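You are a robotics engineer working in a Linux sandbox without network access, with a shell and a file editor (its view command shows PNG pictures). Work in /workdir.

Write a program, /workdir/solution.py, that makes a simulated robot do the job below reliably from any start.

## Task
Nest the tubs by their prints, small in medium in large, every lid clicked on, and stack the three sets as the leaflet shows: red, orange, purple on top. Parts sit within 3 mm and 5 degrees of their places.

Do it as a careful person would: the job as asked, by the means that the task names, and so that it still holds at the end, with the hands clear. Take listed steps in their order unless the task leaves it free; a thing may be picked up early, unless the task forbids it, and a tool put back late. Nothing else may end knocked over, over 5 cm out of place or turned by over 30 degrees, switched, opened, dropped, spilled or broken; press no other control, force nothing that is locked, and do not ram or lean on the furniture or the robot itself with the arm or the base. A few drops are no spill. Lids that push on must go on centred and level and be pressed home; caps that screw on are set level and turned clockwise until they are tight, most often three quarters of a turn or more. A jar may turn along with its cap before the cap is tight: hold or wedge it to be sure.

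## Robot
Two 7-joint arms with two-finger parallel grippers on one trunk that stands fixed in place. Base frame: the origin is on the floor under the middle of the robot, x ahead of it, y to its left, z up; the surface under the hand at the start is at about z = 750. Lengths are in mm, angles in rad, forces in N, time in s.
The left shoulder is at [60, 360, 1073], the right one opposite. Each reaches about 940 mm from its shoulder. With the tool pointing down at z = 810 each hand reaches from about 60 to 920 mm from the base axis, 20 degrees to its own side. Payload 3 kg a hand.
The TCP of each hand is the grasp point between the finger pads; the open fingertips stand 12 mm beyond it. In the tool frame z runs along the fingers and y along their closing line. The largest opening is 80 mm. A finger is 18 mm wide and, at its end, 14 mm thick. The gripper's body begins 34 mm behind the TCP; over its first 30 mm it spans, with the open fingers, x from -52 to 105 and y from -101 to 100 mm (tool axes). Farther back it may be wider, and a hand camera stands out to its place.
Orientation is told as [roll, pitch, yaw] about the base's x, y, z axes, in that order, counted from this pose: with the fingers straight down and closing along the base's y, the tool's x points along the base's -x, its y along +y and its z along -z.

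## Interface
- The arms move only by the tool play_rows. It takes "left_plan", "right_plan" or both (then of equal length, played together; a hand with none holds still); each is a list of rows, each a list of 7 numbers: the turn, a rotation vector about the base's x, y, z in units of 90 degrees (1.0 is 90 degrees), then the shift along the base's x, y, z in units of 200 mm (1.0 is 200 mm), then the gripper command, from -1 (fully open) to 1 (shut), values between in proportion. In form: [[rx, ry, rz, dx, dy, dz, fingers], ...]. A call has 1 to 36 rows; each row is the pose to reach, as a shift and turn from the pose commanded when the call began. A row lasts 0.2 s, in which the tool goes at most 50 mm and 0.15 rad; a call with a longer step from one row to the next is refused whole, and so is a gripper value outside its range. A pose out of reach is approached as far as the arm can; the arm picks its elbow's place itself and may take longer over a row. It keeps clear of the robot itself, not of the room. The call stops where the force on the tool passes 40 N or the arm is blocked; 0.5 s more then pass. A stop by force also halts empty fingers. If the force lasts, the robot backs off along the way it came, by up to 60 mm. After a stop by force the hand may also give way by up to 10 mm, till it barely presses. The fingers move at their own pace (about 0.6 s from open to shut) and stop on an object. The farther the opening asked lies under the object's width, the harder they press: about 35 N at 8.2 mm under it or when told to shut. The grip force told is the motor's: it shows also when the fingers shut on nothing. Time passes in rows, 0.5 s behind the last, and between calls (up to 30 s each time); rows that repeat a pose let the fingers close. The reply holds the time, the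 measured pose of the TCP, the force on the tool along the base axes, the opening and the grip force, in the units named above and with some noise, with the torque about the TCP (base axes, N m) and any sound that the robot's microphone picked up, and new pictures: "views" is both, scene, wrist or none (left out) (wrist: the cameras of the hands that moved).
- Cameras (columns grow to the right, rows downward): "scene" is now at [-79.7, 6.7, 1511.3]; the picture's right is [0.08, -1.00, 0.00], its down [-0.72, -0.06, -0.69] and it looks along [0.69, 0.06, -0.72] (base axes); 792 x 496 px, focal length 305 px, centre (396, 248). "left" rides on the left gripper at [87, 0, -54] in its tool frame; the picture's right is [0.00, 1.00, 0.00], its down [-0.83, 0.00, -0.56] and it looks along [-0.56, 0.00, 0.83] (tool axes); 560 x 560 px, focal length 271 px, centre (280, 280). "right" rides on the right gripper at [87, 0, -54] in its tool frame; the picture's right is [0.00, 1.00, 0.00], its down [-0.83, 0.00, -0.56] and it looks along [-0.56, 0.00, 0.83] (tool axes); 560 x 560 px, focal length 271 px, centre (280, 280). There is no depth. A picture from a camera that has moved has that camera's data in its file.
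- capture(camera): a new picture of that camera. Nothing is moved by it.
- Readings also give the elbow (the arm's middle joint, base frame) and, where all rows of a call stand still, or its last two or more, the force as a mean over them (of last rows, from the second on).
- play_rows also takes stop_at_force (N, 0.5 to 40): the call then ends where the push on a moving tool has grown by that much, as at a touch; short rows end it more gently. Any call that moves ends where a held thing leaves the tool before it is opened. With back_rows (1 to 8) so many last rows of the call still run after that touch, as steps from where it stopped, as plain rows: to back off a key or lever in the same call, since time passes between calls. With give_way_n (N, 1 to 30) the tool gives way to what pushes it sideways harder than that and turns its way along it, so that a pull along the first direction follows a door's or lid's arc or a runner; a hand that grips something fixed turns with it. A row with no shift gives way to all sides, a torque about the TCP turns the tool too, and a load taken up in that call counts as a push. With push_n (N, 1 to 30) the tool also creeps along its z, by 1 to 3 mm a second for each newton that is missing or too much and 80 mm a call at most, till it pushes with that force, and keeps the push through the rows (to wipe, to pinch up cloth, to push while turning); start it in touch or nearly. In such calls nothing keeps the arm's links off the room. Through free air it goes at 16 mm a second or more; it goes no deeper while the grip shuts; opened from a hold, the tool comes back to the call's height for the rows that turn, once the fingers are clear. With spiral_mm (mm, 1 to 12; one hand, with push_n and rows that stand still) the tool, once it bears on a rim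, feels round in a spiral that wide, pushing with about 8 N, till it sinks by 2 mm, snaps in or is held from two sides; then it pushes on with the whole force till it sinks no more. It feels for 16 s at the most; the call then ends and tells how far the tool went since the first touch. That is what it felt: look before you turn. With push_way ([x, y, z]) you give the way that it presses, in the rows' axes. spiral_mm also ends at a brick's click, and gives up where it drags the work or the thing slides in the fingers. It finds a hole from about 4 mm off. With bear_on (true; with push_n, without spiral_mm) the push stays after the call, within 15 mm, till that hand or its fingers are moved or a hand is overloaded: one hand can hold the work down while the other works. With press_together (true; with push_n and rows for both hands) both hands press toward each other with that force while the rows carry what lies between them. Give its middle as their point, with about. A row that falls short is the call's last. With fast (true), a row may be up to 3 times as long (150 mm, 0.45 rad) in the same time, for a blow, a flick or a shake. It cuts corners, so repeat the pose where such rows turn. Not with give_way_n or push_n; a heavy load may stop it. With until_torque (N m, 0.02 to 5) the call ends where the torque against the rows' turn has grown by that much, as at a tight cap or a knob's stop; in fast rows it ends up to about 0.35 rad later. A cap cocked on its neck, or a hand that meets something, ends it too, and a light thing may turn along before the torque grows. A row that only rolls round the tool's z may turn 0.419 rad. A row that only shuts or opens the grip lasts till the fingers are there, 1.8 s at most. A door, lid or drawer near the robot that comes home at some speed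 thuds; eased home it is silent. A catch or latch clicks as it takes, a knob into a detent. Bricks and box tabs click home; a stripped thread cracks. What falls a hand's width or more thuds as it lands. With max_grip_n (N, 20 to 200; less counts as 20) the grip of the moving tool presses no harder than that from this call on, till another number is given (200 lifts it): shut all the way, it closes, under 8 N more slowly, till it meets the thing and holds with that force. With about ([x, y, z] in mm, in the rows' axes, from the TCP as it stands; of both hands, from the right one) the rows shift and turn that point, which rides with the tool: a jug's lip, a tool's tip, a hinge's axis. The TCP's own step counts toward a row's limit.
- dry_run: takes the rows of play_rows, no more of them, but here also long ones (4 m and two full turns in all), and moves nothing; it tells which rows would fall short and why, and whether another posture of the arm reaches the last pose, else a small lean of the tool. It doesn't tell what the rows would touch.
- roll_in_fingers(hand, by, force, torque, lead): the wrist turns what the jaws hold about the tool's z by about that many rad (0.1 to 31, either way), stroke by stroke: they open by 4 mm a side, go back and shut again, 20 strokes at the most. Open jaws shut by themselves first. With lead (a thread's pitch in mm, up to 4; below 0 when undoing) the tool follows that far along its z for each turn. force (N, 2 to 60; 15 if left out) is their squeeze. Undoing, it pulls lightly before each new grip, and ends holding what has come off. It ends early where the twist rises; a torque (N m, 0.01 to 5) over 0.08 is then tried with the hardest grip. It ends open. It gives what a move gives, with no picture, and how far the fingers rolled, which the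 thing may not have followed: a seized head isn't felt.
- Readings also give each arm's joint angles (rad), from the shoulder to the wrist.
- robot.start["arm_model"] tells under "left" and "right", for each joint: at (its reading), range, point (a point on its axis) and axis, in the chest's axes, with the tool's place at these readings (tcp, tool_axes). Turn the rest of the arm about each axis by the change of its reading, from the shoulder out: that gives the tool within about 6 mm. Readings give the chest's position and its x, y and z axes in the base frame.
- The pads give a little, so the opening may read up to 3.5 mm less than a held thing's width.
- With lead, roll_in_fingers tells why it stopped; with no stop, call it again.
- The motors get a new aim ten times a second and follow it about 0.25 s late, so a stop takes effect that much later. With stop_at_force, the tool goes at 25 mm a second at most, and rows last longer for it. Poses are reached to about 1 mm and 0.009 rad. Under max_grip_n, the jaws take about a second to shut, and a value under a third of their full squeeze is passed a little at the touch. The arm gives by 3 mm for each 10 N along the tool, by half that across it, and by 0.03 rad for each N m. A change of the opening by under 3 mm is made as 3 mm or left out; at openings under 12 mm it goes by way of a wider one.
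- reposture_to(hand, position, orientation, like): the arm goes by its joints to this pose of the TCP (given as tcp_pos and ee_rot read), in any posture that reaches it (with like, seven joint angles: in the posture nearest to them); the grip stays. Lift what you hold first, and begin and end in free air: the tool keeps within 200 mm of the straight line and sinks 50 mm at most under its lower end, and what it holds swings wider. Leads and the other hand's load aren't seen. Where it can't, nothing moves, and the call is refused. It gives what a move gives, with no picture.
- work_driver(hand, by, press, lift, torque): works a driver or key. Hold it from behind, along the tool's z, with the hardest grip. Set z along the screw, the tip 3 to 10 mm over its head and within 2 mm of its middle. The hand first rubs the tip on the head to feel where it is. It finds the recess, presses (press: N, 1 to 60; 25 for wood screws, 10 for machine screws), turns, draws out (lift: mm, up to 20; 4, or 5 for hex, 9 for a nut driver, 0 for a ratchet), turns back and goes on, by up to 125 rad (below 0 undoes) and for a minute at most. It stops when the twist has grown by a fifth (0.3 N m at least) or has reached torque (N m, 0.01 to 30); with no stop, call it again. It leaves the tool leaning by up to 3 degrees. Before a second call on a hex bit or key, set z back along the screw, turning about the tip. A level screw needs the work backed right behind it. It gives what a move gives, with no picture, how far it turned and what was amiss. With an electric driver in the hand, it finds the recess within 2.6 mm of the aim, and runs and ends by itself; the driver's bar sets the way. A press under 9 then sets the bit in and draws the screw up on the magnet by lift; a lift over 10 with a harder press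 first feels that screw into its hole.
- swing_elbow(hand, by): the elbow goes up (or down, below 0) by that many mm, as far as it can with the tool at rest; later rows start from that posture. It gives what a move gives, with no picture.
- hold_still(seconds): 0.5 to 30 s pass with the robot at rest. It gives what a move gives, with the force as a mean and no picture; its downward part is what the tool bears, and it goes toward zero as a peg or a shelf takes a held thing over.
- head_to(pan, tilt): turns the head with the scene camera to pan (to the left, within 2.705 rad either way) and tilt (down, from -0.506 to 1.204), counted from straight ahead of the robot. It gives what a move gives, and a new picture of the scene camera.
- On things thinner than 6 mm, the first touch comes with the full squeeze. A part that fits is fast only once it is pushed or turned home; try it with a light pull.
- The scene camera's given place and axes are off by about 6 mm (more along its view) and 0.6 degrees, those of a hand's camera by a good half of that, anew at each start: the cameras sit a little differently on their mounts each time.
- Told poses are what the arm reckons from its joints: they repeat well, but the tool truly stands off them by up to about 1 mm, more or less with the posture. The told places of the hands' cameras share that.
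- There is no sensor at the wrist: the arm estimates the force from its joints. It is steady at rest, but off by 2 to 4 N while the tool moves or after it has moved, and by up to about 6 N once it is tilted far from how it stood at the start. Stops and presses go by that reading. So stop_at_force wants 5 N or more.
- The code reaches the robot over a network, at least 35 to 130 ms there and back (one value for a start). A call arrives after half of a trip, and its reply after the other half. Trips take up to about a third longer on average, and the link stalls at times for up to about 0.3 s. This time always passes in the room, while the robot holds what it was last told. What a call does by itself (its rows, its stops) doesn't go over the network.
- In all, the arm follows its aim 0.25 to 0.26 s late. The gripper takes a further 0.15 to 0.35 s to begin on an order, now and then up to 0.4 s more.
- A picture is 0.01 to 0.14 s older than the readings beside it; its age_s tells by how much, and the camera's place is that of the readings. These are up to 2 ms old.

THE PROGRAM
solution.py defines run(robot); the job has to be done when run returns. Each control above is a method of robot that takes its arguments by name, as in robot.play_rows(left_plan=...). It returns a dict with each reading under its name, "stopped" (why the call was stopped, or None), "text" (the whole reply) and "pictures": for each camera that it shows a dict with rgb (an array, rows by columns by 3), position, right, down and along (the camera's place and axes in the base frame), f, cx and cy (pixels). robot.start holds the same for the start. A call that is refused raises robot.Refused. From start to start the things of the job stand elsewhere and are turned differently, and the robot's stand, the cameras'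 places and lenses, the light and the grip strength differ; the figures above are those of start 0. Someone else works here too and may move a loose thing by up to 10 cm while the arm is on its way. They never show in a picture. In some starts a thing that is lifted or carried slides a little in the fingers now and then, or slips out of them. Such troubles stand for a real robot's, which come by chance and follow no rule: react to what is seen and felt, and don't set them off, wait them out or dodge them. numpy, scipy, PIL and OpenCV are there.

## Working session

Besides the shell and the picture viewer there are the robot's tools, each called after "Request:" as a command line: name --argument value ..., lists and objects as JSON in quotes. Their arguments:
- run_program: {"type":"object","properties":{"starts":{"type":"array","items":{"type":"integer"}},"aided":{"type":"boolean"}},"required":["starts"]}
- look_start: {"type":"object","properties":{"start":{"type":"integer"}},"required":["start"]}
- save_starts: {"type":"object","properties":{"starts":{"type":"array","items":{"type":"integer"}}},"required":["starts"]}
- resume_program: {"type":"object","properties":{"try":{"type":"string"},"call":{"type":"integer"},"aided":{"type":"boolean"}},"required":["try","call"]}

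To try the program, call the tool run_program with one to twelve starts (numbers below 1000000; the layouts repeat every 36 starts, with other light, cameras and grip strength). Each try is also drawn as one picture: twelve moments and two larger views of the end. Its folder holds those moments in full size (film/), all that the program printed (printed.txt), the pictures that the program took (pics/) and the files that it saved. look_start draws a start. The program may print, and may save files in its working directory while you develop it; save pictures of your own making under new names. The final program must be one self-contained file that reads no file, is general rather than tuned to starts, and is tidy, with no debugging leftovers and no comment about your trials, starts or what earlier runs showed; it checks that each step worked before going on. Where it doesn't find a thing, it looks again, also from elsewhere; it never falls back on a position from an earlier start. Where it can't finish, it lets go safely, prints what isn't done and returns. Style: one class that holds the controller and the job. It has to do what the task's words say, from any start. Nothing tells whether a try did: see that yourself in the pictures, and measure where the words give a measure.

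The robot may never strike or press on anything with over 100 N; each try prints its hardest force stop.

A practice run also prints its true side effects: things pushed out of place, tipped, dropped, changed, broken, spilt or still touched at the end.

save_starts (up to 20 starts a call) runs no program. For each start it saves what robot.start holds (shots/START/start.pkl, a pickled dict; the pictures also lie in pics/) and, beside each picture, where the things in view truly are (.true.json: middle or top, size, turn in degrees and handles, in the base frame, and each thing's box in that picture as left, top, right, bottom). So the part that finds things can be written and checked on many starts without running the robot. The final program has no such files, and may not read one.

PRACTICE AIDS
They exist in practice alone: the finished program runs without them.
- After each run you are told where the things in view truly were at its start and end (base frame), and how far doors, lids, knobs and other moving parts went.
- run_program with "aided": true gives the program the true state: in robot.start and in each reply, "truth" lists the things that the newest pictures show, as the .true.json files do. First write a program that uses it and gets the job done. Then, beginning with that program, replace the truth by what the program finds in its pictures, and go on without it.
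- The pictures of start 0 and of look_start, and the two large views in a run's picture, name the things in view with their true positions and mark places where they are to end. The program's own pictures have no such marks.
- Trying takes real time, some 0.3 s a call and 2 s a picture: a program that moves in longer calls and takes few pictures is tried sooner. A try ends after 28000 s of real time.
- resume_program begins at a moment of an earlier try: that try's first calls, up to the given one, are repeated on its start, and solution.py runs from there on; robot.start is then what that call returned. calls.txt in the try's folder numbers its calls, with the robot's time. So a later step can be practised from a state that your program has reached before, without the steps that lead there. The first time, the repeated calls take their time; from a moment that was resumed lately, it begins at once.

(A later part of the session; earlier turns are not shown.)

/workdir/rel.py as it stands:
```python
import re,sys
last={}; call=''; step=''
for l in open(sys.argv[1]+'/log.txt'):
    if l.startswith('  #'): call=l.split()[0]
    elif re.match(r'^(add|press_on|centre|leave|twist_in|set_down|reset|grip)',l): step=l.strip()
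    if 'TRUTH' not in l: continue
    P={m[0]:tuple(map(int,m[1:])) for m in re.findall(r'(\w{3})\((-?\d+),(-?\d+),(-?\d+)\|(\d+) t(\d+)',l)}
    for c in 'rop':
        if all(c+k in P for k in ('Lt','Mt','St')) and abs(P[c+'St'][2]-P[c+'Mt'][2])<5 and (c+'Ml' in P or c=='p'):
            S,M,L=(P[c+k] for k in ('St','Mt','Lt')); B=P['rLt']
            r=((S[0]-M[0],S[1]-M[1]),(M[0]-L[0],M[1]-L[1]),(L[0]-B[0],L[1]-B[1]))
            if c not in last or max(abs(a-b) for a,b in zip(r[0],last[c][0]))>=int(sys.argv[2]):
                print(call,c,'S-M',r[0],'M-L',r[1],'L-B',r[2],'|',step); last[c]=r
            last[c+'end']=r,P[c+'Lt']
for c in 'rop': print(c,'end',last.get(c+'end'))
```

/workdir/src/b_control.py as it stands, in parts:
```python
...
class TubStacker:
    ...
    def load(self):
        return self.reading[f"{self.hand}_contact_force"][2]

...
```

Request:
run_program --starts '[22]' --aided true

```text
start 22: the program ran to its end; ended at 1259 s after 1000 calls; force stops 0; side effects: none; picture: runs/024_start22/film.png
truly, at the start (base frame, mm): large printed tub middle [838.0, -77.0, 784.0], turned -50.0 degrees; medium printed tub middle [670.0, 38.0, 778.0], turned -90.0 degrees; small printed tub middle [529.0, 141.0, 772.0], turned -85.0 degrees; large orange print tub middle [716.0, 461.0, 789.0], turned -90.0 degrees; medium orange print tub middle [631.0, 319.0, 783.0], turned -90.0 degrees; small orange print tub middle [485.0, 479.0, 777.0], turned -90.0 degrees; large grape print tub middle [701.0, -440.0, 789.0], turned -90.0 degrees; medium grape print tub middle [615.0, -298.0, 783.0], turned -90.0 degrees; small grape print tub middle [470.0, -459.0, 777.0], turned -90.0 degrees; large lid middle [700.0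, 168.0, 755.0], turned -91.0 degrees; medium lid middle [606.0, -166.0, 755.0], turned -90.0 degrees; small lid middle [555.0, -17.0, 755.0], turned -85.0 degrees; large orange lid middle [506.0, 333.0, 760.0], turned -90.0 degrees; medium orange lid middle [592.0, 469.0, 760.0], turned -90.0 degrees; small orange lid middle [734.0, 317.0, 760.0], turned -90.0 degrees; large purple lid middle [490.0, -313.0, 760.0], turned -90.0 degrees
truly, at the end (base frame, mm): large printed tub middle [375.0, -103.0, 784.0], turned -52.0 degrees; medium printed tub middle [375.0, -103.0, 781.0], turned -91.0 degrees; small printed tub middle [374.0, -103.0, 778.0], turned -86.0 degrees; large orange print tub middle [375.0, -103.0, 850.0], turned -144.0 degrees; medium orange print tub middle [374.0, -103.0, 847.0], turned -90.0 degrees; large grape print tub middle [375.0, -103.0, 917.0], turned -36.0 degrees; medium grape print tub middle [374.0, -103.0, 914.0], turned -89.0 degrees; small grape print tub middle [373.0, -105.0, 911.0], turned 1.0 degrees; large lid middle [375.0, -103.0, 816.0], turned -74.0 degrees; large orange lid middle [375.0, -103.0, 882.0], turned -91.0 degrees; large purple lid middle [374.0, -103.0, 948.0], turned -89.0 degrees; medium purple lid middle [373.0, -103.0, 939.0], turned 0.0 degrees; small purple lid middle [373.0, -105.0, 930.0], turned -89.0 degrees; porridge oats box middle [532.0, -640.0, 857.0], turned -63.0 degrees; kitchen scale tare button middle [284.0, 567.0, 769.0], slid to -0.0 (shut 0.0, open 2.0); kitchen scale middle [370.0, 622.0, 759.0], turned -90.0 degrees
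truly, parts that move: kitchen scale tare button slides from 0 (shut) to 2 (open) mm: -0 at the start, -0 to -0 on the way, -0 at the end
All three sets are nested, closed and stacked.
calls 1000 time 1258.9 cpu 39
```

```bash
cd /workdir; ls runs/024_start22; grep SUM runs/024_start22/log.txt | cut -c1-150; python3 rel.py runs/024_start22 1 | cut -c1-110 | awk 'NR<=90'
```

```text
calls.txt
film
film.png
log.txt
pics
printed.txt
solution.py
SUM medium red tub left seen rest -1.0  to seat [ 0.24 -0.99  0.  ] to base [ 0.24 -0.99] base z 750.2 t 189.5
SUM small red tub left seen rest -1.2  to seat [ 0.15 -0.53  0.  ] to base [ 0.36 -1.55] base z 750.3 t 233.1
SUM small red lid right seen rest -0.5 clicked to seat [-1.22  0.53  0.  ] to base [-0.97 -0.42] base z 750.2 t 279.0
SUM small red lid right seen rest -0.3 clicked to seat [-0.6  -0.28  0.  ] to base [-0.31 -1.19] base z 750.2 t 302.4
SUM medium red lid right seen rest -0.4 clicked to seat [-1.54 -0.24  0.  ] to base [-1.54 -0.24] base z 750.4 t 349.8
SUM medium red lid right seen rest -0.2 clicked to seat [-0.86  0.44  0.  ] to base [-0.86  0.44] base z 750.6 t 372.1
SUM medium red lid right seen rest -0.3 clicked to seat [0.7 0.7 0. ] to base [0.7 0.7] base z 750.0 t 390.3
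SUM medium red lid right seen rest -0.4 clicked to seat [-0.65 -0.1   0.  ] to base [-0.65 -0.1 ] base z 750.5 t 408.4
SUM medium red lid right seen rest -0.2 clicked to seat [-0.3   0.46  0.  ] to base [-0.3   0.46] base z 750.1 t 431.9
SUM medium red lid right seen rest -0.3 clicked to seat [-0.39  0.57  0.  ] to base [-0.39  0.57] base z 750.2 t 449.6
SUM medium red lid right seen rest -0.3 clicked to seat [-0.41  0.56  0.  ] to base [-0.41  0.56] base z 750.5 t 450.6
SUM large red lid left seen rest -0.2 clicked to seat [0. 0. 0.] to base [ 0.68 -1.62] base z 749.9 t 489.5
SUM large orange tub left seen rest -2.9  to seat [ 0.38 -0.19  0.  ] to base [ 1.07 -1.81] base z 749.9 t 530.6
SUM medium orange tub left seen rest -0.6  to seat [0.14 0.5  0.  ] to base [ 1.21 -1.31] base z 750.5 t 562.3
SUM small orange tub left seen rest -1.1  to seat [-0.54 -0.12  0.  ] to base [ 0.68 -1.44] base z 750.3 t 596.4
SUM small orange lid left seen rest 0.2 clicked to seat [-0.75  1.15  0.  ] to base [ 0.73 -0.69] base z 750.4 t 643.1
SUM small orange lid left seen rest -0.6 clicked to seat [-1.26  0.31  0.  ] to base [ 0.44 -1.78] base z 750.4 t 666.3
SUM small orange lid left seen rest -0.5 clicked to seat [ 0.19 -0.16  0.  ] to base [ 2.05 -2.51] base z 750.4 t 689.4
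SUM medium orange lid left seen rest -0.1 clicked to seat [-0.71 -0.07  0.  ] to base [ 0.35 -1.88] base z 750.2 t 732.5
SUM medium orange lid left seen rest -0.5 clicked to seat [0.16 0.57 0.  ] to base [ 1.22 -1.24] base z 750.2 t 751.6
SUM medium orange lid left seen rest -0.5 clicked to seat [-0.21  0.83  0.  ] to base [ 0.85 -0.98] base z 750.3 t 778.0
SUM medium orange lid left seen rest -0.4 clicked to seat [-0.9   1.34  0.  ] to base [ 0.16 -0.47] base z 750.4 t 801.1
SUM medium orange lid left seen rest -0.3 clicked to seat [-0.91  1.43  0.  ] to base [ 0.16 -0.38] base z 750.1 t 825.3
SUM medium orange lid left seen rest -0.3 clicked to seat [-0.91  1.44  0.  ] to base [ 0.16 -0.37] base z 750.2 t 826.2
SUM medium orange lid left seen rest 0.0 clicked to seat [-0.82  0.01  0.  ] to base [ 0.25 -1.8 ] base z 750.1 t 846.0
SUM large orange lid left seen rest -0.3 clicked to seat [0. 0. 0.] to base [ 1.46 -1.98] base z 750.1 t 882.1
SUM large purple tub right seen rest -3.2  to seat [ 0.07 -0.39  0.  ] to base [ 1.53 -2.37] base z 750.1 t 927.1
SUM medium purple tub right seen rest -0.8  to seat [-1.55 -0.07  0.  ] to base [-0.02 -2.43] base z 750.5 t 958.7
SUM small purple tub right seen rest -0.5  to seat [-0.72  0.4   0.  ] to base [-0.7  -2.06] base z 750.8 t 988.5
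SUM small purple lid right seen rest -0.4 clicked to seat [-1.7  -0.26  0.  ] to base [-1.63 -2.44] base z 750.4 t 1031.4
SUM small purple lid right seen rest -0.2 clicked to seat [-1.06 -0.87  0.  ] to base [-0.82 -2.96] base z 750.6 t 1059.8
SUM small purple lid right seen rest -0.3 clicked to seat [-0.51 -0.35  0.  ] to base [-0.27 -2.35] base z 751.1 t 1078.6
SUM medium purple lid right seen rest -1.3 clicked to seat [-0.84  0.7   0.  ] to base [ 0.69 -1.67] base z 750.7 t 1125.5
SUM medium purple lid right seen rest 0.5 clicked to seat [0.02 0.19 0.  ] to base [ 1.55 -2.18] base z 750.6 t 1145.6
SUM medium purple lid right seen rest 0.1 clicked to seat [-0.57 -0.14  0.  ] to base [ 0.96 -2.51] base z 750.6 t 1164.9
SUM medium purple lid right seen rest -0.4 clicked to seat [-1.29  0.42  0.  ] to base [ 0.24 -1.95] base z 750.5 t 1182.6
SUM medium purple lid right seen rest -0.2 clicked to seat [-0.85  0.19  0.  ] to base [ 0.68 -2.17] base z 750.9 t 1204.4
SUM medium purple lid right seen rest -0.1 clicked to seat [-0.98  0.02  0.  ] to base [ 0.55 -2.34] base z 750.9 t 1224.0
SUM medium purple lid right seen rest -0.1 clicked to seat [-0.98  0.01  0.  ] to base [ 0.55 -2.36] base z 751.0 t 1224.9
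SUM large purple lid right seen rest -0.6 clicked to seat [0. 0. 0.] to base [ 1.23 -2.59] base z 750.5 t 1255.8
#240 r S-M (-1, -1) M-L (0, -1) L-B (0, 0) | add medium red lid
#244 r S-M (0, 0) M-L (-1, -1) L-B (0, 0) | set_down medium red lid
#248 r S-M (-1, 0) M-L (-1, -1) L-B (0, 0) | press_on medium red lid
#251 r S-M (0, 0) M-L (-1, -1) L-B (0, 0) | centre medium red lid
#252 r S-M (-1, 0) M-L (0, 0) L-B (0, 0) | set_down medium red lid
#253 r S-M (-1, -1) M-L (0, 0) L-B (0, 0) | set_down medium red lid
#255 r S-M (0, 0) M-L (-2, 0) L-B (0, 0) | set_down medium red lid
#256 r S-M (0, -1) M-L (-2, 0) L-B (0, 0) | leave medium red lid
#257 r S-M (0, 0) M-L (-2, -1) L-B (0, 0) | leave medium red lid
#258 r S-M (0, -1) M-L (-2, 0) L-B (0, 0) | leave medium red lid
#270 r S-M (-1, -1) M-L (0, 0) L-B (0, 0) | centre medium red lid
#272 r S-M (0, 0) M-L (0, 0) L-B (0, 0) | set_down medium red lid
#273 r S-M (0, -1) M-L (-1, 0) L-B (0, 0) | set_down medium red lid
#274 r S-M (0, 0) M-L (0, 0) L-B (0, 0) | set_down medium red lid
#275 r S-M (-1, 0) M-L (0, 0) L-B (0, 0) | leave medium red lid
#276 r S-M (0, 0) M-L (-1, 0) L-B (0, 0) | leave medium red lid
#286 r S-M (-1, 0) M-L (0, 0) L-B (0, 0) | leave medium red lid
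#288 r S-M (0, 0) M-L (1, 0) L-B (0, 0) | centre medium red lid
#289 r S-M (-1, -1) M-L (2, 1) L-B (0, 0) | set_down medium red lid
#290 r S-M (0, -1) M-L (1, 1) L-B (0, 0) | leave medium red lid
#291 r S-M (-2, -1) M-L (1, 1) L-B (0, 0) | leave medium red lid
#299 r S-M (-1, 0) M-L (1, 1) L-B (0, 0) | leave medium red lid
#304 r S-M (-2, 0) M-L (0, 0) L-B (0, 0) | set_down medium red lid
#306 r S-M (-1, 0) M-L (-1, 0) L-B (0, 0) | leave medium red lid
#318 r S-M (-2, 0) M-L (1, 1) L-B (0, 0) | centre medium red lid
#319 r S-M (-1, 0) M-L (1, 1) L-B (0, 0) | set_down medium red lid
#337 r S-M (-1, -1) M-L (0, 1) L-B (0, 0) | set_down medium red lid
#366 r S-M (-1, 0) M-L (0, 0) L-B (0, 0) | set_down large red lid
#368 r S-M (0, -1) M-L (-1, 1) L-B (0, 0) | press_on large red lid
#370 r S-M (-1, -1) M-L (0, 0) L-B (0, 0) | press_on large red lid
#371 r S-M (-1, 0) M-L (0, 0) L-B (0, 0) | press_on large red lid
#373 r S-M (-1, -1) M-L (0, 0) L-B (0, 0) | leave large red lid
#396 r S-M (0, 0) M-L (0, 0) L-B (0, 0) | set_down large orange tub
#397 r S-M (0, -1) M-L (-1, 0) L-B (0, 0) | twist_in
#398 r S-M (-1, -1) M-L (0, 0) L-B (0, 0) | twist_in
#399 r S-M (-1, 0) M-L (0, -1) L-B (0, 0) | twist_in
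#402 r S-M (0, 0) M-L (0, 0) L-B (0, 0) | twist_in
#403 r S-M (-1, 0) M-L (0, 0) L-B (0, 0) | twist_in
#406 r S-M (-1, -1) M-L (1, 0) L-B (0, 0) | twist_in
#407 r S-M (-1, 0) M-L (1, 0) L-B (0, 0) | twist_in
#408 r S-M (0, 0) M-L (0, 0) L-B (0, 0) | twist_in
#409 r S-M (-1, 0) M-L (0, 0) L-B (0, 0) | leave large orange tub
#483 r S-M (-1, -1) M-L (0, 0) L-B (0, 0) | press_on small orange lid
#529 r S-M (-1, 0) M-L (0, -1) L-B (0, 0) | set_down small orange lid
#550 o S-M (0, 0) M-L (1, -1) L-B (0, 0) | add medium orange lid
#556 o S-M (0, -1) M-L (1, -1) L-B (0, 0) | press_on medium orange lid
#559 o S-M (0, 0) M-L (0, -1) L-B (0, 0) | centre medium orange lid
#573 o S-M (1, 0) M-L (-1, 0) L-B (0, 0) | leave medium orange lid
#574 o S-M (0, 0) M-L (0, 0) L-B (0, 0) | leave medium orange lid
#577 r S-M (0, 0) M-L (0, 0) L-B (0, 0) | set_down medium orange lid
#590 o S-M (1, 0) M-L (1, 1) L-B (0, 0) | centre medium orange lid
#591 o S-M (0, 0) M-L (0, 0) L-B (0, 0) | centre medium orange lid
#595 o S-M (1, 0) M-L (0, 1) L-B (0, 0) | set_down medium orange lid
#596 o S-M (0, 1) M-L (0, 1) L-B (0, 0) | set_down medium orange lid
#597 o S-M (1, 0) M-L (0, 0) L-B (0, 0) | set_down medium orange lid
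#598 o S-M (0, 0) M-L (1, 0) L-B (0, 0) | set_down medium orange lid
#600 o S-M (1, 0) M-L (0, 1) L-B (0, 0) | leave medium orange lid
#610 o S-M (1, -1) M-L (0, 2) L-B (0, 0) | leave medium orange lid
#611 o S-M (1, 0) M-L (0, 2) L-B (0, 0) | centre medium orange lid
#613 o S-M (0, 0) M-L (0, 0) L-B (0, 0) | set_down medium orange lid
#614 o S-M (1, -1) M-L (-1, 1) L-B (0, 0) | set_down medium orange lid
#616 r S-M (0, -1) M-L (0, 0) L-B (0, 0) | set_down medium orange lid
#617 o S-M (1, 0) M-L (-2, 1) L-B (1, 0) | leave medium orange lid
#618 o S-M (0, 0) M-L (-1, 1) L-B (1, 0) | leave medium orange lid
#626 r S-M (-1, -1) M-L (0, 0) L-B (0, 0) | leave medium orange lid
#626 o S-M (0, -1) M-L (-1, 1) L-B (0, 0) | leave medium orange lid
#628 o S-M (0, 0) M-L (-1, 0) L-B (0, 0) | leave medium orange lid
#629 o S-M (0, -1) M-L (-1, 1) L-B (0, 0) | centre medium orange lid
#630 o S-M (0, 0) M-L (0, 0) L-B (0, 0) | centre medium orange lid
#631 o S-M (0, -1) M-L (0, 0) L-B (0, 0) | set_down medium orange lid
#632 o S-M (0, 0) M-L (0, 0) L-B (0, 0) | set_down medium orange lid
#633 o S-M (1, 0) M-L (-2, 0) L-B (0, 0) | set_down medium orange lid
#634 o S-M (1, -1) M-L (-1, 0) L-B (0, 0) | set_down medium orange lid
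#635 o S-M (1, 0) M-L (-1, 1) L-B (0, 0) | leave medium orange lid
#637 o S-M (0, 0) M-L (-1, 1) L-B (0, 0) | leave medium orange lid
#651 o S-M (1, 0) M-L (-1, 0) L-B (0, 0) | centre medium orange lid
#652 r S-M (-1, 0) M-L (0, -1) L-B (0, 0) | set_down medium orange lid
#653 o S-M (0, 0) M-L (-1, 0) L-B (0, 0) | leave medium orange lid
#655 o S-M (0, 1) M-L (-1, -1) L-B (0, 0) | leave medium orange lid
#678 o S-M (0, 0) M-L (0, -1) L-B (0, 0) | set_down large orange lid
#679 r S-M (0, 0) M-L (0, 0) L-B (0, 0) | press_on large orange lid
#681 r S-M (0, -1) M-L (0, 0) L-B (0, 0) | press_on large orange lid
#682 r S-M (-1, 0) M-L (0, -1) L-B (0, 0) | press_on large orange lid
#682 o S-M (0, 1) M-L (-1, -1) L-B (0, 0) | press_on large orange lid
#683 o S-M (0, 0) M-L (-1, 0) L-B (0, 0) | press_on large orange lid
#684 r S-M (0, -1) M-L (0, 0) L-B (0, 0) | leave large orange lid
#684 o S-M (0, 1) M-L (-1, -1) L-B (1, 0) | leave large orange lid
#685 o S-M (1, 0) M-L (-1, 0) L-B (0, 0) | leave large orange lid
#710 r S-M (0, 0) M-L (0, -1) L-B (0, 0) | set_down large purple tub
#710 o S-M (1, 1) M-L (-1, -1) L-B (0, 0) | set_down large purple tub
```

```bash
cd /workdir && python3 rel.py runs/024_start22 1 | cut -c1-110 | grep " p S-M\|end"; grep -n "out of reach\|search\|put_back\|NOT SEEN\|untwist\|reposture" runs/024_start22/log.txt | cut -c1-200; grep likeness runs/024_start22/log.txt | awk '{printf "%s-%s:%s ", $2,$3,$5}'; grep -B1 "snap" runs/024_start22/log.txt | grep snap | sed -e 's/q\[[^]]*\]//' | cut -c1-130
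```

```text
#770 p S-M (0, 0) M-L (-2, 0) L-B (0, 0) | set_down small purple tub
#796 p S-M (0, 1) M-L (-2, 0) L-B (0, 0) | press_on small purple lid
#797 p S-M (-1, 1) M-L (-1, 0) L-B (0, 0) | press_on small purple lid
#798 p S-M (-2, 1) M-L (-2, 0) L-B (0, 0) | press_on small purple lid
#800 p S-M (-1, 1) M-L (-2, 0) L-B (0, 0) | press_on small purple lid
#801 p S-M (-2, 0) M-L (-2, 0) L-B (0, 0) | press_on small purple lid
#803 p S-M (-1, 0) M-L (-2, 0) L-B (0, 0) | centre small purple lid
#804 p S-M (-2, 0) M-L (-1, 0) L-B (0, 0) | set_down small purple lid
#807 p S-M (-2, -1) M-L (-1, 0) L-B (0, 0) | leave small purple lid
#815 p S-M (-2, 0) M-L (-1, 0) L-B (0, 0) | leave small purple lid
#819 p S-M (-1, 0) M-L (-1, 0) L-B (0, 0) | centre small purple lid
#820 p S-M (0, 0) M-L (-1, 0) L-B (0, 0) | set_down small purple lid
#821 p S-M (-1, -1) M-L (-1, 0) L-B (0, 0) | set_down small purple lid
#823 p S-M (0, -1) M-L (-1, 0) L-B (0, 0) | set_down small purple lid
#824 p S-M (-1, -1) M-L (-1, 0) L-B (0, 0) | set_down small purple lid
#826 p S-M (-1, 0) M-L (-1, 0) L-B (0, 0) | set_down small purple lid
#827 p S-M (-1, -1) M-L (-1, 0) L-B (0, 0) | leave small purple lid
#839 p S-M (-1, -2) M-L (-1, 0) L-B (0, 0) | leave small purple lid
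#840 p S-M (-1, -1) M-L (-1, 0) L-B (0, 0) | centre small purple lid
#841 p S-M (0, 0) M-L (-1, 0) L-B (0, 0) | centre small purple lid
#842 p S-M (-1, 0) M-L (-1, 0) L-B (0, 0) | set_down small purple lid
#868 p S-M (0, 0) M-L (-2, 0) L-B (0, 0) | press_on medium purple lid
#869 p S-M (-1, 0) M-L (-1, 0) L-B (0, 0) | press_on medium purple lid
#870 p S-M (0, -1) M-L (-2, 1) L-B (0, 0) | press_on medium purple lid
#871 p S-M (-1, -1) M-L (-1, 2) L-B (0, 0) | press_on medium purple lid
#872 p S-M (0, -1) M-L (-2, 1) L-B (0, 0) | press_on medium purple lid
#879 p S-M (0, -2) M-L (-1, 1) L-B (0, 0) | set_down medium purple lid
#880 p S-M (0, -1) M-L (-1, 0) L-B (0, 0) | leave medium purple lid
#893 p S-M (-1, -2) M-L (0, 1) L-B (0, 0) | centre medium purple lid
#895 p S-M (0, -1) M-L (1, 0) L-B (0, 0) | set_down medium purple lid
#897 p S-M (-1, -1) M-L (1, 0) L-B (0, 0) | leave medium purple lid
#898 p S-M (0, -1) M-L (0, 0) L-B (0, 0) | leave medium purple lid
#909 p S-M (0, -2) M-L (0, 1) L-B (0, 0) | centre medium purple lid
#912 p S-M (0, -1) M-L (0, -1) L-B (0, 0) | leave medium purple lid
#914 p S-M (0, -2) M-L (0, 0) L-B (0, 0) | leave medium purple lid
#942 p S-M (0, -1) M-L (0, -1) L-B (0, 0) | set_down medium purple lid
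#943 p S-M (-1, -2) M-L (0, -1) L-B (0, 0) | set_down medium purple lid
#944 p S-M (0, -2) M-L (0, -1) L-B (0, 0) | set_down medium purple lid
#945 p S-M (0, -1) M-L (0, -1) L-B (0, 0) | set_down medium purple lid
#946 p S-M (-1, -1) M-L (0, -1) L-B (0, 0) | leave medium purple lid
#947 p S-M (-1, -2) M-L (0, 0) L-B (0, 0) | leave medium purple lid
#955 p S-M (0, -2) M-L (-1, 0) L-B (0, 0) | leave medium purple lid
#958 p S-M (-1, -3) M-L (-1, 1) L-B (0, 0) | centre medium purple lid
#959 p S-M (0, -3) M-L (0, 0) L-B (0, 0) | centre medium purple lid
#960 p S-M (-1, -2) M-L (1, 0) L-B (0, 0) | set_down medium purple lid
#963 p S-M (0, -2) M-L (-1, 0) L-B (0, 0) | leave medium purple lid
#991 p S-M (-1, -2) M-L (-1, 0) L-B (0, 0) | press_on large purple lid
r end (((-1, 0), (0, 0), (0, 0)), (375, -103, 784, 68, 0))
o end (((1, 0), (-1, 0), (0, 0)), (375, -103, 850, 68, 0))
p end (((-1, -2), (-1, 0), (0, 0)), (375, -103, 917, 70, 1))
59:search large red tub
84:  search => None
87:search large red tub
90:  search => None
124:search large red tub
128:  search => None
164:  #112 t=160 l [400.3, 450.7, 1059.6] [0.002, 0.0, 0.002] F[0.1, 0.1, 1.0] w80.0 0.1 q[-0.35 -0.61  0.08] reposture_to 
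477:  #225 t=308 r [398.7, -450.5, 1059.7] [0.0, -0.002, 0.0] F[-1.4, -2.2, 1.6] w25.2 0.1 q[-0.   -0.63 -0.24] reposture_to 
medium-red:0.77 medium-red:0.63 small-red:0.76 small-red:0.56 small-red:0.48 large-orange:0.72 large-orange:0.61 medium-orange:0.67 medium-orange:0.52 small-orange:0.72 small-orange:0.44 large-purple:0.64 large-purple:0.53 medium-purple:0.69 medium-purple:0.51 small-purple:0.6 small-purple:0.46   #194 t=268 r [374.2, -103.0, 809.8] [0.004, -0.002, -0.004] F[-2.1, -2.3, 14.9] w30.9 0.1    heard: snap
  #248 t=334 r [373.3, -101.6, 819.3] [0.0, -0.004, -0.002] F[-0.9, -4.4, 13.0] w55.2 0.1    heard: snap
  #370 t=482 l [373.0, -101.8, 828.3] [-0.003, -0.003, -0.003] F[1.6, 1.1, 8.1] w75.3 0.0    heard: snap
  #486 t=629 l [372.6, -102.4, 875.5] [-0.005, -0.005, -0.002] F[3.0, 0.8, 16.4] w31.2 0.1    heard: snap
  #557 t=720 l [373.8, -103.5, 885.5] [0.0, -0.001, -0.002] F[2.3, -0.8, 5.8] w55.1 0.0    heard: snap
  #682 t=876 l [374.3, -104.7, 894.5] [0.0, -0.003, 0.002] F[1.3, 1.2, 9.8] w75.3 0.1    heard: snap
  #800 t=1019 r [371.8, -101.7, 942.0] [0.003, -0.003, 0.0] F[-0.9, -4.6, 14.4] w31.2 0.1    heard: snap
  #872 t=1110 r [373.4, -101.7, 951.4] [0.002, -0.009, -0.007] F[-2.0, -0.4, 14.7] w55.2 0.0    heard: snap
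  #991 t=1249 r [374.7, -102.6, 961.1] [0.0, 0.0, 0.0] F[2.1, -4.2, 6.9] w75.3 0.0    heard: snap
```

```bash
cd /workdir && awk '/^add medium purple lid/{p=1} p' runs/024_start22/log.txt | grep -v "capture\|=> \|^find_stack\|^grasp\|^still\|^true_up\|^inspect" | sed -e 's/q\[[^]]*\]//' -e 's/TRUTH rLt\(([^)]*)\).* pLt/TRUTH rLt\1 pLt/' | cut -c1-170 | sed -n '18,75p'; echo ......; awk '/^add large purple lid/{p=1} p' runs/024_start22/log.txt | grep -v "capture\|=> \|^find_stack\|^grasp\|^still\|^true_up\|^inspect" | sed -e 's/q\[[^]]*\]//' -e 's/TRUTH rLt\(([^)]*)\).* pLt/TRUTH rLt\1 pLt/' | cut -c1-170 | sed -n '18,75p'
```

```text
     fit large purple tub from [ 374.86 -102.98  883.31] -> [ 374.52 -102.58  882.84] 1.0 ('TRUE', [375.0, -103.0], [883.0, 951.0], 0)
     fit medium purple tub from [ 373.23 -102.21  885.84] -> [ 373.24 -102.25  885.84] 1.0 ('TRUE', [374.0, -103.0], [886.0, 942.0], 0)
  #863 t=1099 r [373.4, -102.6, 1185.6] [-0.005, -0.005, -0.007] F[-1.0, -3.0, 0.7] w55.2 0.0   
  #864 t=1101 r [373.7, -102.7, 979.8] [-0.007, -0.002, -0.007] F[-0.5, -1.8, 1.9] w55.2 0.1   
     fit medium purple lid from [ 373.7 -102.7  962.5] -> [ 374.44 -102.83  961.07] 0.69 
     hang [  0.74  -0.13 -18.73]
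set_down medium purple lid
  #866 t=1102 r [372.8, -102.0, 962.1] [-0.005, -0.003, -0.007] F[-1.1, -2.9, 3.1] w55.2 0.0   
  #867 t=1104 r [373.1, -102.2, 956.2] [-0.002, -0.005, -0.007] F[-1.3, -2.0, 3.6] w55.2 0.0   stopped in row 9 (right hand): the force on the tool changed by as muc
       TRUTH rLt(375,-103,784|68 t0 y-52) pLt(375,-103,917|68 t0 y-36) pMt(374,-103,914|57 t0 y-89) pSt(373,-103,911|44 t0 y0)
     landed [ 0.6  -0.08  2.84]
make_fast medium purple lid
press_on medium purple lid
  #868 t=1106 r [372.6, -102.0, 956.1] [-0.002, -0.007, -0.007] F[-1.0, -1.9, 7.0] w55.2 0.0   
       TRUTH rLt(375,-103,784|68 t0 y-52) pLt(375,-103,917|69 t0 y-36) pMt(373,-103,914|57 t0 y-89) pSt(373,-103,911|45 t0 y0)
  #869 t=1107 r [373.4, -102.1, 955.8] [0.0, -0.007, -0.005] F[-2.1, -2.2, 11.4] w55.2 0.1   
       TRUTH rLt(375,-103,784|68 t0 y-52) pLt(375,-103,917|69 t0 y-36) pMt(374,-103,913|56 t0 y-89) pSt(373,-103,910|44 t0 y0)
  #870 t=1108 r [373.0, -101.7, 952.4] [0.0, -0.007, -0.005] F[-1.9, -1.3, 10.4] w55.1 0.1   
       TRUTH rLt(375,-103,784|68 t0 y-52) pLt(375,-103,917|69 t0 y-36) pMt(373,-102,913|56 t0 y-89) pSt(373,-103,910|44 t0 y0)
  #871 t=1109 r [373.3, -101.4, 952.2] [0.0, -0.007, -0.007] F[-1.8, -1.2, 13.5] w55.2 0.1   
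       TRUTH rLt(375,-103,784|68 t0 y-52) pLt(375,-103,917|69 t0 y-36) pMt(374,-101,913|56 t0 y-89) pSt(373,-102,910|44 t0 y0)
  #872 t=1110 r [373.4, -101.7, 951.4] [0.002, -0.009, -0.007] F[-2.0, -0.4, 14.7] w55.2 0.0    heard: snap
       TRUTH rLt(375,-103,784|68 t0 y-52) pLt(375,-103,916|69 t0 y-36) pMt(373,-102,913|56 t0 y-89) pSt(373,-103,910|44 t0 y0)
  #873 t=1111 r [372.5, -102.1, 952.0] [-0.002, -0.006, -0.007] F[-0.7, -0.5, 0.3] w55.2 0.0   
       TRUTH rLt(375,-103,784|68 t0 y-52) pLt(375,-103,917|69 t0 y-36) pMt(372,-102,914|57 t0 y-89) pSt(372,-103,911|45 t0 y0)
centre medium purple lid
  #874 t=1112 r [372.3, -102.0, 957.4] [-0.002, -0.006, -0.007] F[-1.1, -3.3, -1.1] w55.2 0.0   
       TRUTH rLt(375,-103,784|68 t0 y-52) pLt(375,-103,917|69 t0 y-36) pMt(372,-102,919|56 t0 y-89) pSt(372,-103,916|44 t0 y0)
  #875 t=1113 r [373.2, -101.9, 957.2] [-0.002, -0.006, -0.007] F[-2.0, -3.6, -0.8] w55.2 0.0   
       TRUTH rLt(375,-103,784|68 t0 y-52) pLt(375,-103,917|69 t0 y-36) pMt(373,-102,919|57 t0 y-89) pSt(373,-103,916|45 t0 y0)
set_down medium purple lid
  #876 t=1114 r [373.2, -102.5, 952.2] [-0.002, -0.006, -0.007] F[-1.4, -1.2, 4.4] w55.2 0.0   stopped in row 6 (right hand): the force on the tool changed by as muc
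       TRUTH rLt(375,-103,784|68 t0 y-52) pLt(375,-103,917|69 t0 y-36) pMt(373,-103,914|57 t0 y-89) pSt(373,-104,911|45 t0 y0)
     landed [-0.58 -0.05 -1.16]
  #877 t=1116 r [373.2, -102.7, 958.2] [-0.002, -0.006, -0.007] F[-2.0, -1.8, 0.1] w55.2 0.0   
       TRUTH rLt(375,-103,784|68 t0 y-52) pLt(375,-103,917|69 t0 y-36) pMt(373,-103,920|57 t0 y-89) pSt(373,-104,917|45 t0 y0)
  #878 t=1116 r [374.2, -102.7, 957.9] [-0.002, -0.006, -0.007] F[-2.7, -2.3, 1.1] w55.2 0.1   
       TRUTH rLt(375,-103,784|68 t0 y-52) pLt(375,-103,917|69 t0 y-36) pMt(374,-103,919|57 t0 y-89) pSt(374,-104,916|45 t0 y0)
set_down medium purple lid
  #879 t=1118 r [374.1, -102.4, 952.1] [-0.002, -0.006, -0.007] F[-2.5, -3.9, 1.7] w55.2 0.0   stopped in row 8 (right hand): the force on the tool changed by as muc
       TRUTH rLt(375,-103,784|68 t0 y-52) pLt(375,-103,917|69 t0 y-36) pMt(374,-102,914|57 t0 y-89) pSt(374,-104,911|45 t0 y0)
     landed [ 0.32  0.05 -1.26]
     landed [ 0.32  0.05 -1.26]
leave medium purple lid
  #880 t=1120 r [374.1, -102.6, 953.1] [-0.002, -0.006, -0.007] F[-1.3, -3.5, 0.1] w55.2 0.0   
       TRUTH rLt(375,-103,784|68 t0 y-52) pLt(375,-103,917|69 t0 y-36) pMt(374,-103,915|57 t0 y-89) pSt(374,-104,912|44 t0 y0)
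  #881 t=1121 r [374.2, -102.6, 954.1] [-0.002, -0.006, -0.007] F[-0.9, -2.0, 0.3] w55.2 0.0   
       TRUTH rLt(375,-103,784|68 t0 y-52) pLt(375,-103,917|69 t0 y-36) pMt(374,-103,916|57 t0 y-89) pSt(374,-104,913|45 t0 y0)
  #882 t=1122 r [374.3, -102.6, 953.9] [-0.002, -0.005, 0.0] F[-1.3, -2.7, 1.9] w49.1 0.0   
       TRUTH rLt(375,-103,784|68 t0 y-52) pLt(375,-103,917|69 t0 y-36) pMt(374,-103,914|57 t0 y-89) pSt(374,-104,911|45 t0 y1)
  #883 t=1124 r [373.7, -101.9, 976.2] [0.0, -0.007, 0.0] F[-1.2, -3.3, 1.1] w49.1 0.1   
  #884 t=1125 r [373.8, -102.4, 1070.1] [-0.001, -0.005, 0.0] F[-1.6, -3.9, 0.0] w49.1 0.0   
  #885 t=1126 r [429.6, -102.7, 1090.6] [-0.007, 0.007, 0.002] F[-2.6, -0.5, 0.3] w49.1 0.1   
     fit large purple tub from [ 374.52 -102.58  882.84] -> [ 374.34 -102.94  882.94] 1.0 ('TRUE', [375.0, -103.0], [882.0, 951.0], 0)
     fit medium purple lid from [ 374.66 -102.9   934.74] -> [ 373.69 -102.25  933.49] 1.0 
SUM medium purple lid right seen rest -1.3 clicked to seat [-0.84  0.7   0.  ] to base [ 0.69 -1.67] base z 750.7 t 1125.5
set_again medium purple lid
  #887 t=1127 r [373.8, -102.5, 1090.3] [0.002, 0.005, 0.002] F[-0.6, -2.0, 0.6] w46.1 0.1   
......
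     fit large purple tub from [ 374.9  -102.87  883.16] -> [ 374.77 -102.43  882.72] 1.0 ('TRUE', [375.0, -103.0], [882.0, 951.0], 0)
  #984 t=1241 r [374.2, -102.9, 1185.9] [0.002, 0.0, 0.0] F[-2.0, -1.4, 1.5] w75.5 0.1   
       TRUTH rLt(375,-103,784|68 t0 y-52) pLt(375,-103,917|69 t0 y-36) pMt(374,-103,914|57 t0 y-89) pSt(374,-105,911|45 t0 y1) pLl(374,-103,1173|10 t0 y-90)
  #985 t=1243 r [374.1, -103.1, 979.8] [0.0, 0.003, 0.0] F[-0.6, -3.6, 0.6] w75.5 0.0   
       TRUTH rLt(375,-103,784|68 t0 y-52) pLt(375,-103,917|69 t0 y-36) pMt(374,-103,914|57 t0 y-89) pSt(374,-105,911|45 t0 y1) pLl(374,-103,967|10 t0 y-90)
     fit large purple lid from [ 374.1 -103.1  962.5] -> [ 374.7  -102.96  961.48] 0.81 ('TRUE', [374.0, -103.0], [962.0, 972.0], 0)
     hang [  0.6    0.14 -18.32]
set_down large purple lid
  #987 t=1244 r [374.3, -103.3, 970.5] [0.0, 0.002, 0.002] F[-1.6, -3.3, 0.4] w75.5 0.1   
       TRUTH rLt(375,-103,784|68 t0 y-52) pLt(375,-103,917|69 t0 y-36) pMt(374,-103,914|57 t0 y-89) pSt(374,-105,911|45 t0 y1) pLl(374,-103,958|10 t0 y-90)
  #988 t=1246 r [374.4, -103.1, 964.9] [0.0, 0.002, 0.0] F[-1.5, -2.9, 2.7] w75.5 0.0   stopped in row 7 (right hand): the force on the tool changed by as muc
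       TRUTH rLt(375,-103,784|68 t0 y-52) pLt(375,-103,917|69 t0 y-36) pMt(374,-103,914|56 t0 y-89) pSt(374,-105,911|44 t0 y1) pLl(375,-103,952|10 t0 y-90)
     landed [ 0.23 -0.54  3.06]
make_fast large purple lid
press_on large purple lid
  #989 t=1247 r [374.1, -102.9, 964.8] [0.0, 0.0, 0.0] F[-1.7, -3.5, 7.8] w75.4 0.1   
       TRUTH rLt(375,-103,784|68 t0 y-52) pLt(375,-103,917|69 t0 y-36) pMt(374,-103,914|57 t0 y-89) pSt(374,-105,911|45 t0 y1) pLl(374,-103,952|10 t0 y-90)
  #990 t=1248 r [374.4, -102.3, 964.9] [-0.002, -0.002, 0.0] F[-1.4, -3.7, 12.8] w75.4 0.1   
       TRUTH rLt(375,-103,784|68 t0 y-52) pLt(375,-102,917|69 t0 y-36) pMt(374,-103,914|57 t0 y-89) pSt(374,-105,911|45 t0 y1) pLl(374,-102,952|10 t0 y-90)
  #991 t=1249 r [374.7, -102.6, 961.1] [0.0, 0.0, 0.0] F[2.1, -4.2, 6.9] w75.3 0.0    heard: snap
       TRUTH rLt(375,-103,784|68 t0 y-52) pLt(375,-103,917|69 t0 y-36) pMt(374,-103,914|57 t0 y-89) pSt(373,-105,911|45 t0 y1) pLl(375,-103,948|11 t0 y-90)
  #992 t=1250 r [374.3, -102.7, 961.2] [0.0, 0.002, 0.002] F[0.5, -4.1, 1.9] w75.4 0.0   
       TRUTH rLt(375,-103,784|68 t0 y-52) pLt(374,-103,917|70 t1 y-36) pMt(374,-103,914|57 t1 y-89) pSt(373,-105,911|45 t1 y1) pLl(374,-103,948|11 t1 y-90)
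     landed [-115.44  209.89   -0.64]
leave large purple lid
  #993 t=1251 r [374.1, -102.7, 963.0] [0.0, 0.002, 0.0] F[0.4, -2.8, -0.2] w75.4 0.1   
       TRUTH rLt(375,-103,784|68 t0 y-52) pLt(375,-103,918|70 t1 y-36) pMt(374,-103,915|57 t1 y-89) pSt(373,-105,912|45 t1 y1) pLl(374,-103,950|11 t1 y-90)
  #994 t=1253 r [374.2, -102.6, 963.3] [0.0, 0.002, 0.0] F[-1.3, -2.3, 1.8] w69.4 0.1   
       TRUTH rLt(375,-103,784|68 t0 y-52) pLt(375,-103,917|70 t1 y-36) pMt(374,-103,914|57 t1 y-89) pSt(373,-105,911|45 t1 y1) pLl(374,-103,948|11 t1 y-89)
  #995 t=1254 r [374.4, -103.0, 985.8] [0.0, 0.002, 0.0] F[-1.6, -0.8, 0.2] w69.4 0.0   
  #996 t=1255 r [373.7, -102.3, 1069.8] [0.0, 0.002, 0.002] F[-1.1, -3.3, 1.7] w69.4 0.2   
  #997 t=1256 r [429.9, -102.6, 1092.9] [-0.002, 0.0, 0.002] F[-2.9, -3.4, -0.4] w69.4 0.0   
     fit large purple lid from [ 374.9  -102.56  943.52] -> [ 374.65 -102.65  942.43] 1.0 ('TRUE', [374.0, -103.0], [943.0, 954.0], 1)
SUM large purple lid right seen rest -0.6 clicked to seat [0. 0. 0.] to base [ 1.23 -2.59] base z 750.5 t 1255.8
  #999 t=1258 r [399.2, -449.4, 1092.8] [0.005, -0.004, 0.002] F[-1.2, -2.9, 0.4] w69.4 0.2   
  #1000 t=1259 r [399.6, -449.5, 1060.1] [-0.002, -0.004, 0.0] F[-0.6, -2.0, 2.6] w69.4 0.0   
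```

```bash
cd /workdir && python3 - <<'EOF'
import json,glob,numpy as np
S=[np.array([60,360]),np.array([60,-360])]
for s in range(36):
    T={}
    for f in glob.glob(f'shots/{s}/pics/*.true.json'):
        for t in json.load(open(f)).get('things',[]): T[t['name']]=t
    d=sorted(((min(np.linalg.norm(np.array(t['centre'][:2])-q) for q in S),n) for n,t in T.items() if n.endswith((' tub',' lid'))),reverse=True)
    print(s,T['large orange print tub']['centre'][:2] if 'large orange print tub' in T else None,[(int(a),n) for a,n in d[:3]], [n for n in T if not n.endswith((' tub',' lid'))])
EOF
```

```text
0 [716.0, 561.0] [(866, 'large printed tub'), (686, 'large orange print tub'), (676, 'small orange lid')] []
1 [816.0, 561.0] [(857, 'large printed tub'), (782, 'large orange print tub'), (776, 'small orange lid')] []
2 [716.0, 561.0] [(860, 'large printed tub'), (686, 'large orange print tub'), (676, 'small orange lid')] []
3 [753.0, 510.0] [(817, 'large printed tub'), (735, 'medium printed tub'), (712, 'small orange lid')] []
4 [716.0, 561.0] [(856, 'large printed tub'), (702, 'medium printed tub'), (686, 'large orange print tub')] []
5 [766.0, 611.0] [(869, 'large printed tub'), (749, 'large orange print tub'), (731, 'small orange lid')] []
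6 [766.0, 561.0] [(828, 'large printed tub'), (734, 'large orange print tub'), (726, 'small orange lid')] []
7 [716.0, 511.0] [(793, 'large printed tub'), (684, 'medium printed tub'), (674, 'small orange lid')] []
8 [716.0, 561.0] [(873, 'large printed tub'), (686, 'large orange print tub'), (676, 'small orange lid')] []
9 [716.0, 561.0] [(855, 'large printed tub'), (686, 'large orange print tub'), (681, 'medium printed tub')] []
10 [716.0, 561.0] [(880, 'large printed tub'), (686, 'large orange print tub'), (676, 'small orange lid')] []
11 [766.0, 511.0] [(813, 'large printed tub'), (724, 'small orange lid'), (721, 'large orange print tub')] []
12 [766.0, 511.0] [(861, 'large printed tub'), (724, 'small orange lid'), (721, 'large orange print tub')] []
13 [766.0, 661.0] [(878, 'large printed tub'), (767, 'large orange print tub'), (740, 'small orange lid')] []
14 [816.0, 511.0] [(864, 'large printed tub'), (774, 'small orange lid'), (770, 'large orange print tub')] []
15 [716.0, 561.0] [(858, 'large printed tub'), (689, 'medium printed tub'), (686, 'large orange print tub')] []
16 [716.0, 461.0] [(750, 'large printed tub'), (689, 'medium printed tub'), (675, 'small orange lid')] []
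17 [716.0, 611.0] [(772, 'large printed tub'), (702, 'large orange print tub'), (682, 'small orange lid')] []
18 [816.0, 511.0] [(863, 'large printed tub'), (774, 'small orange lid'), (770, 'large orange print tub')] []
19 [716.0, 361.0] [(699, 'large lid'), (697, 'large printed tub'), (689, 'small orange lid')] []
20 [716.0, 561.0] [(836, 'large printed tub'), (686, 'large orange print tub'), (676, 'small orange lid')] []
21 [716.0, 511.0] [(821, 'large printed tub'), (674, 'small orange lid'), (673, 'large orange print tub')] []
22 [716.0, 461.0] [(827, 'large printed tub'), (689, 'medium printed tub'), (675, 'small orange lid')] []
23 [766.0, 561.0] [(898, 'large printed tub'), (734, 'large orange print tub'), (726, 'small orange lid')] []
24 [716.0, 561.0] [(893, 'large printed tub'), (686, 'large orange print tub'), (676, 'small orange lid')] []
25 [716.0, 611.0] [(861, 'large printed tub'), (702, 'large orange print tub'), (682, 'small orange lid')] []
26 [716.0, 511.0] [(852, 'large printed tub'), (675, 'medium printed tub'), (674, 'small orange lid')] []
27 [716.0, 661.0] [(801, 'large printed tub'), (721, 'large orange print tub'), (692, 'small orange lid')] []
28 [716.0, 561.0] [(858, 'large printed tub'), (686, 'large orange print tub'), (676, 'small orange lid')] []
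29 [716.0, 511.0] [(796, 'large printed tub'), (674, 'small orange lid'), (673, 'large orange print tub')] []
30 [816.0, 511.0] [(889, 'large printed tub'), (774, 'small orange lid'), (770, 'large orange print tub')] []
31 [716.0, 561.0] [(797, 'large printed tub'), (686, 'large orange print tub'), (676, 'small orange lid')] []
32 [766.0, 511.0] [(804, 'large printed tub'), (739, 'medium printed tub'), (724, 'small orange lid')] []
33 [716.0, 561.0] [(755, 'large printed tub'), (686, 'large orange print tub'), (676, 'small orange lid')] []
34 [716.0, 461.0] [(840, 'large printed tub'), (689, 'medium printed tub'), (676, 'large lid')] []
35 [707.0, 559.0] [(789, 'large printed tub'), (676, 'large orange print tub'), (668, 'small orange lid')] []
```

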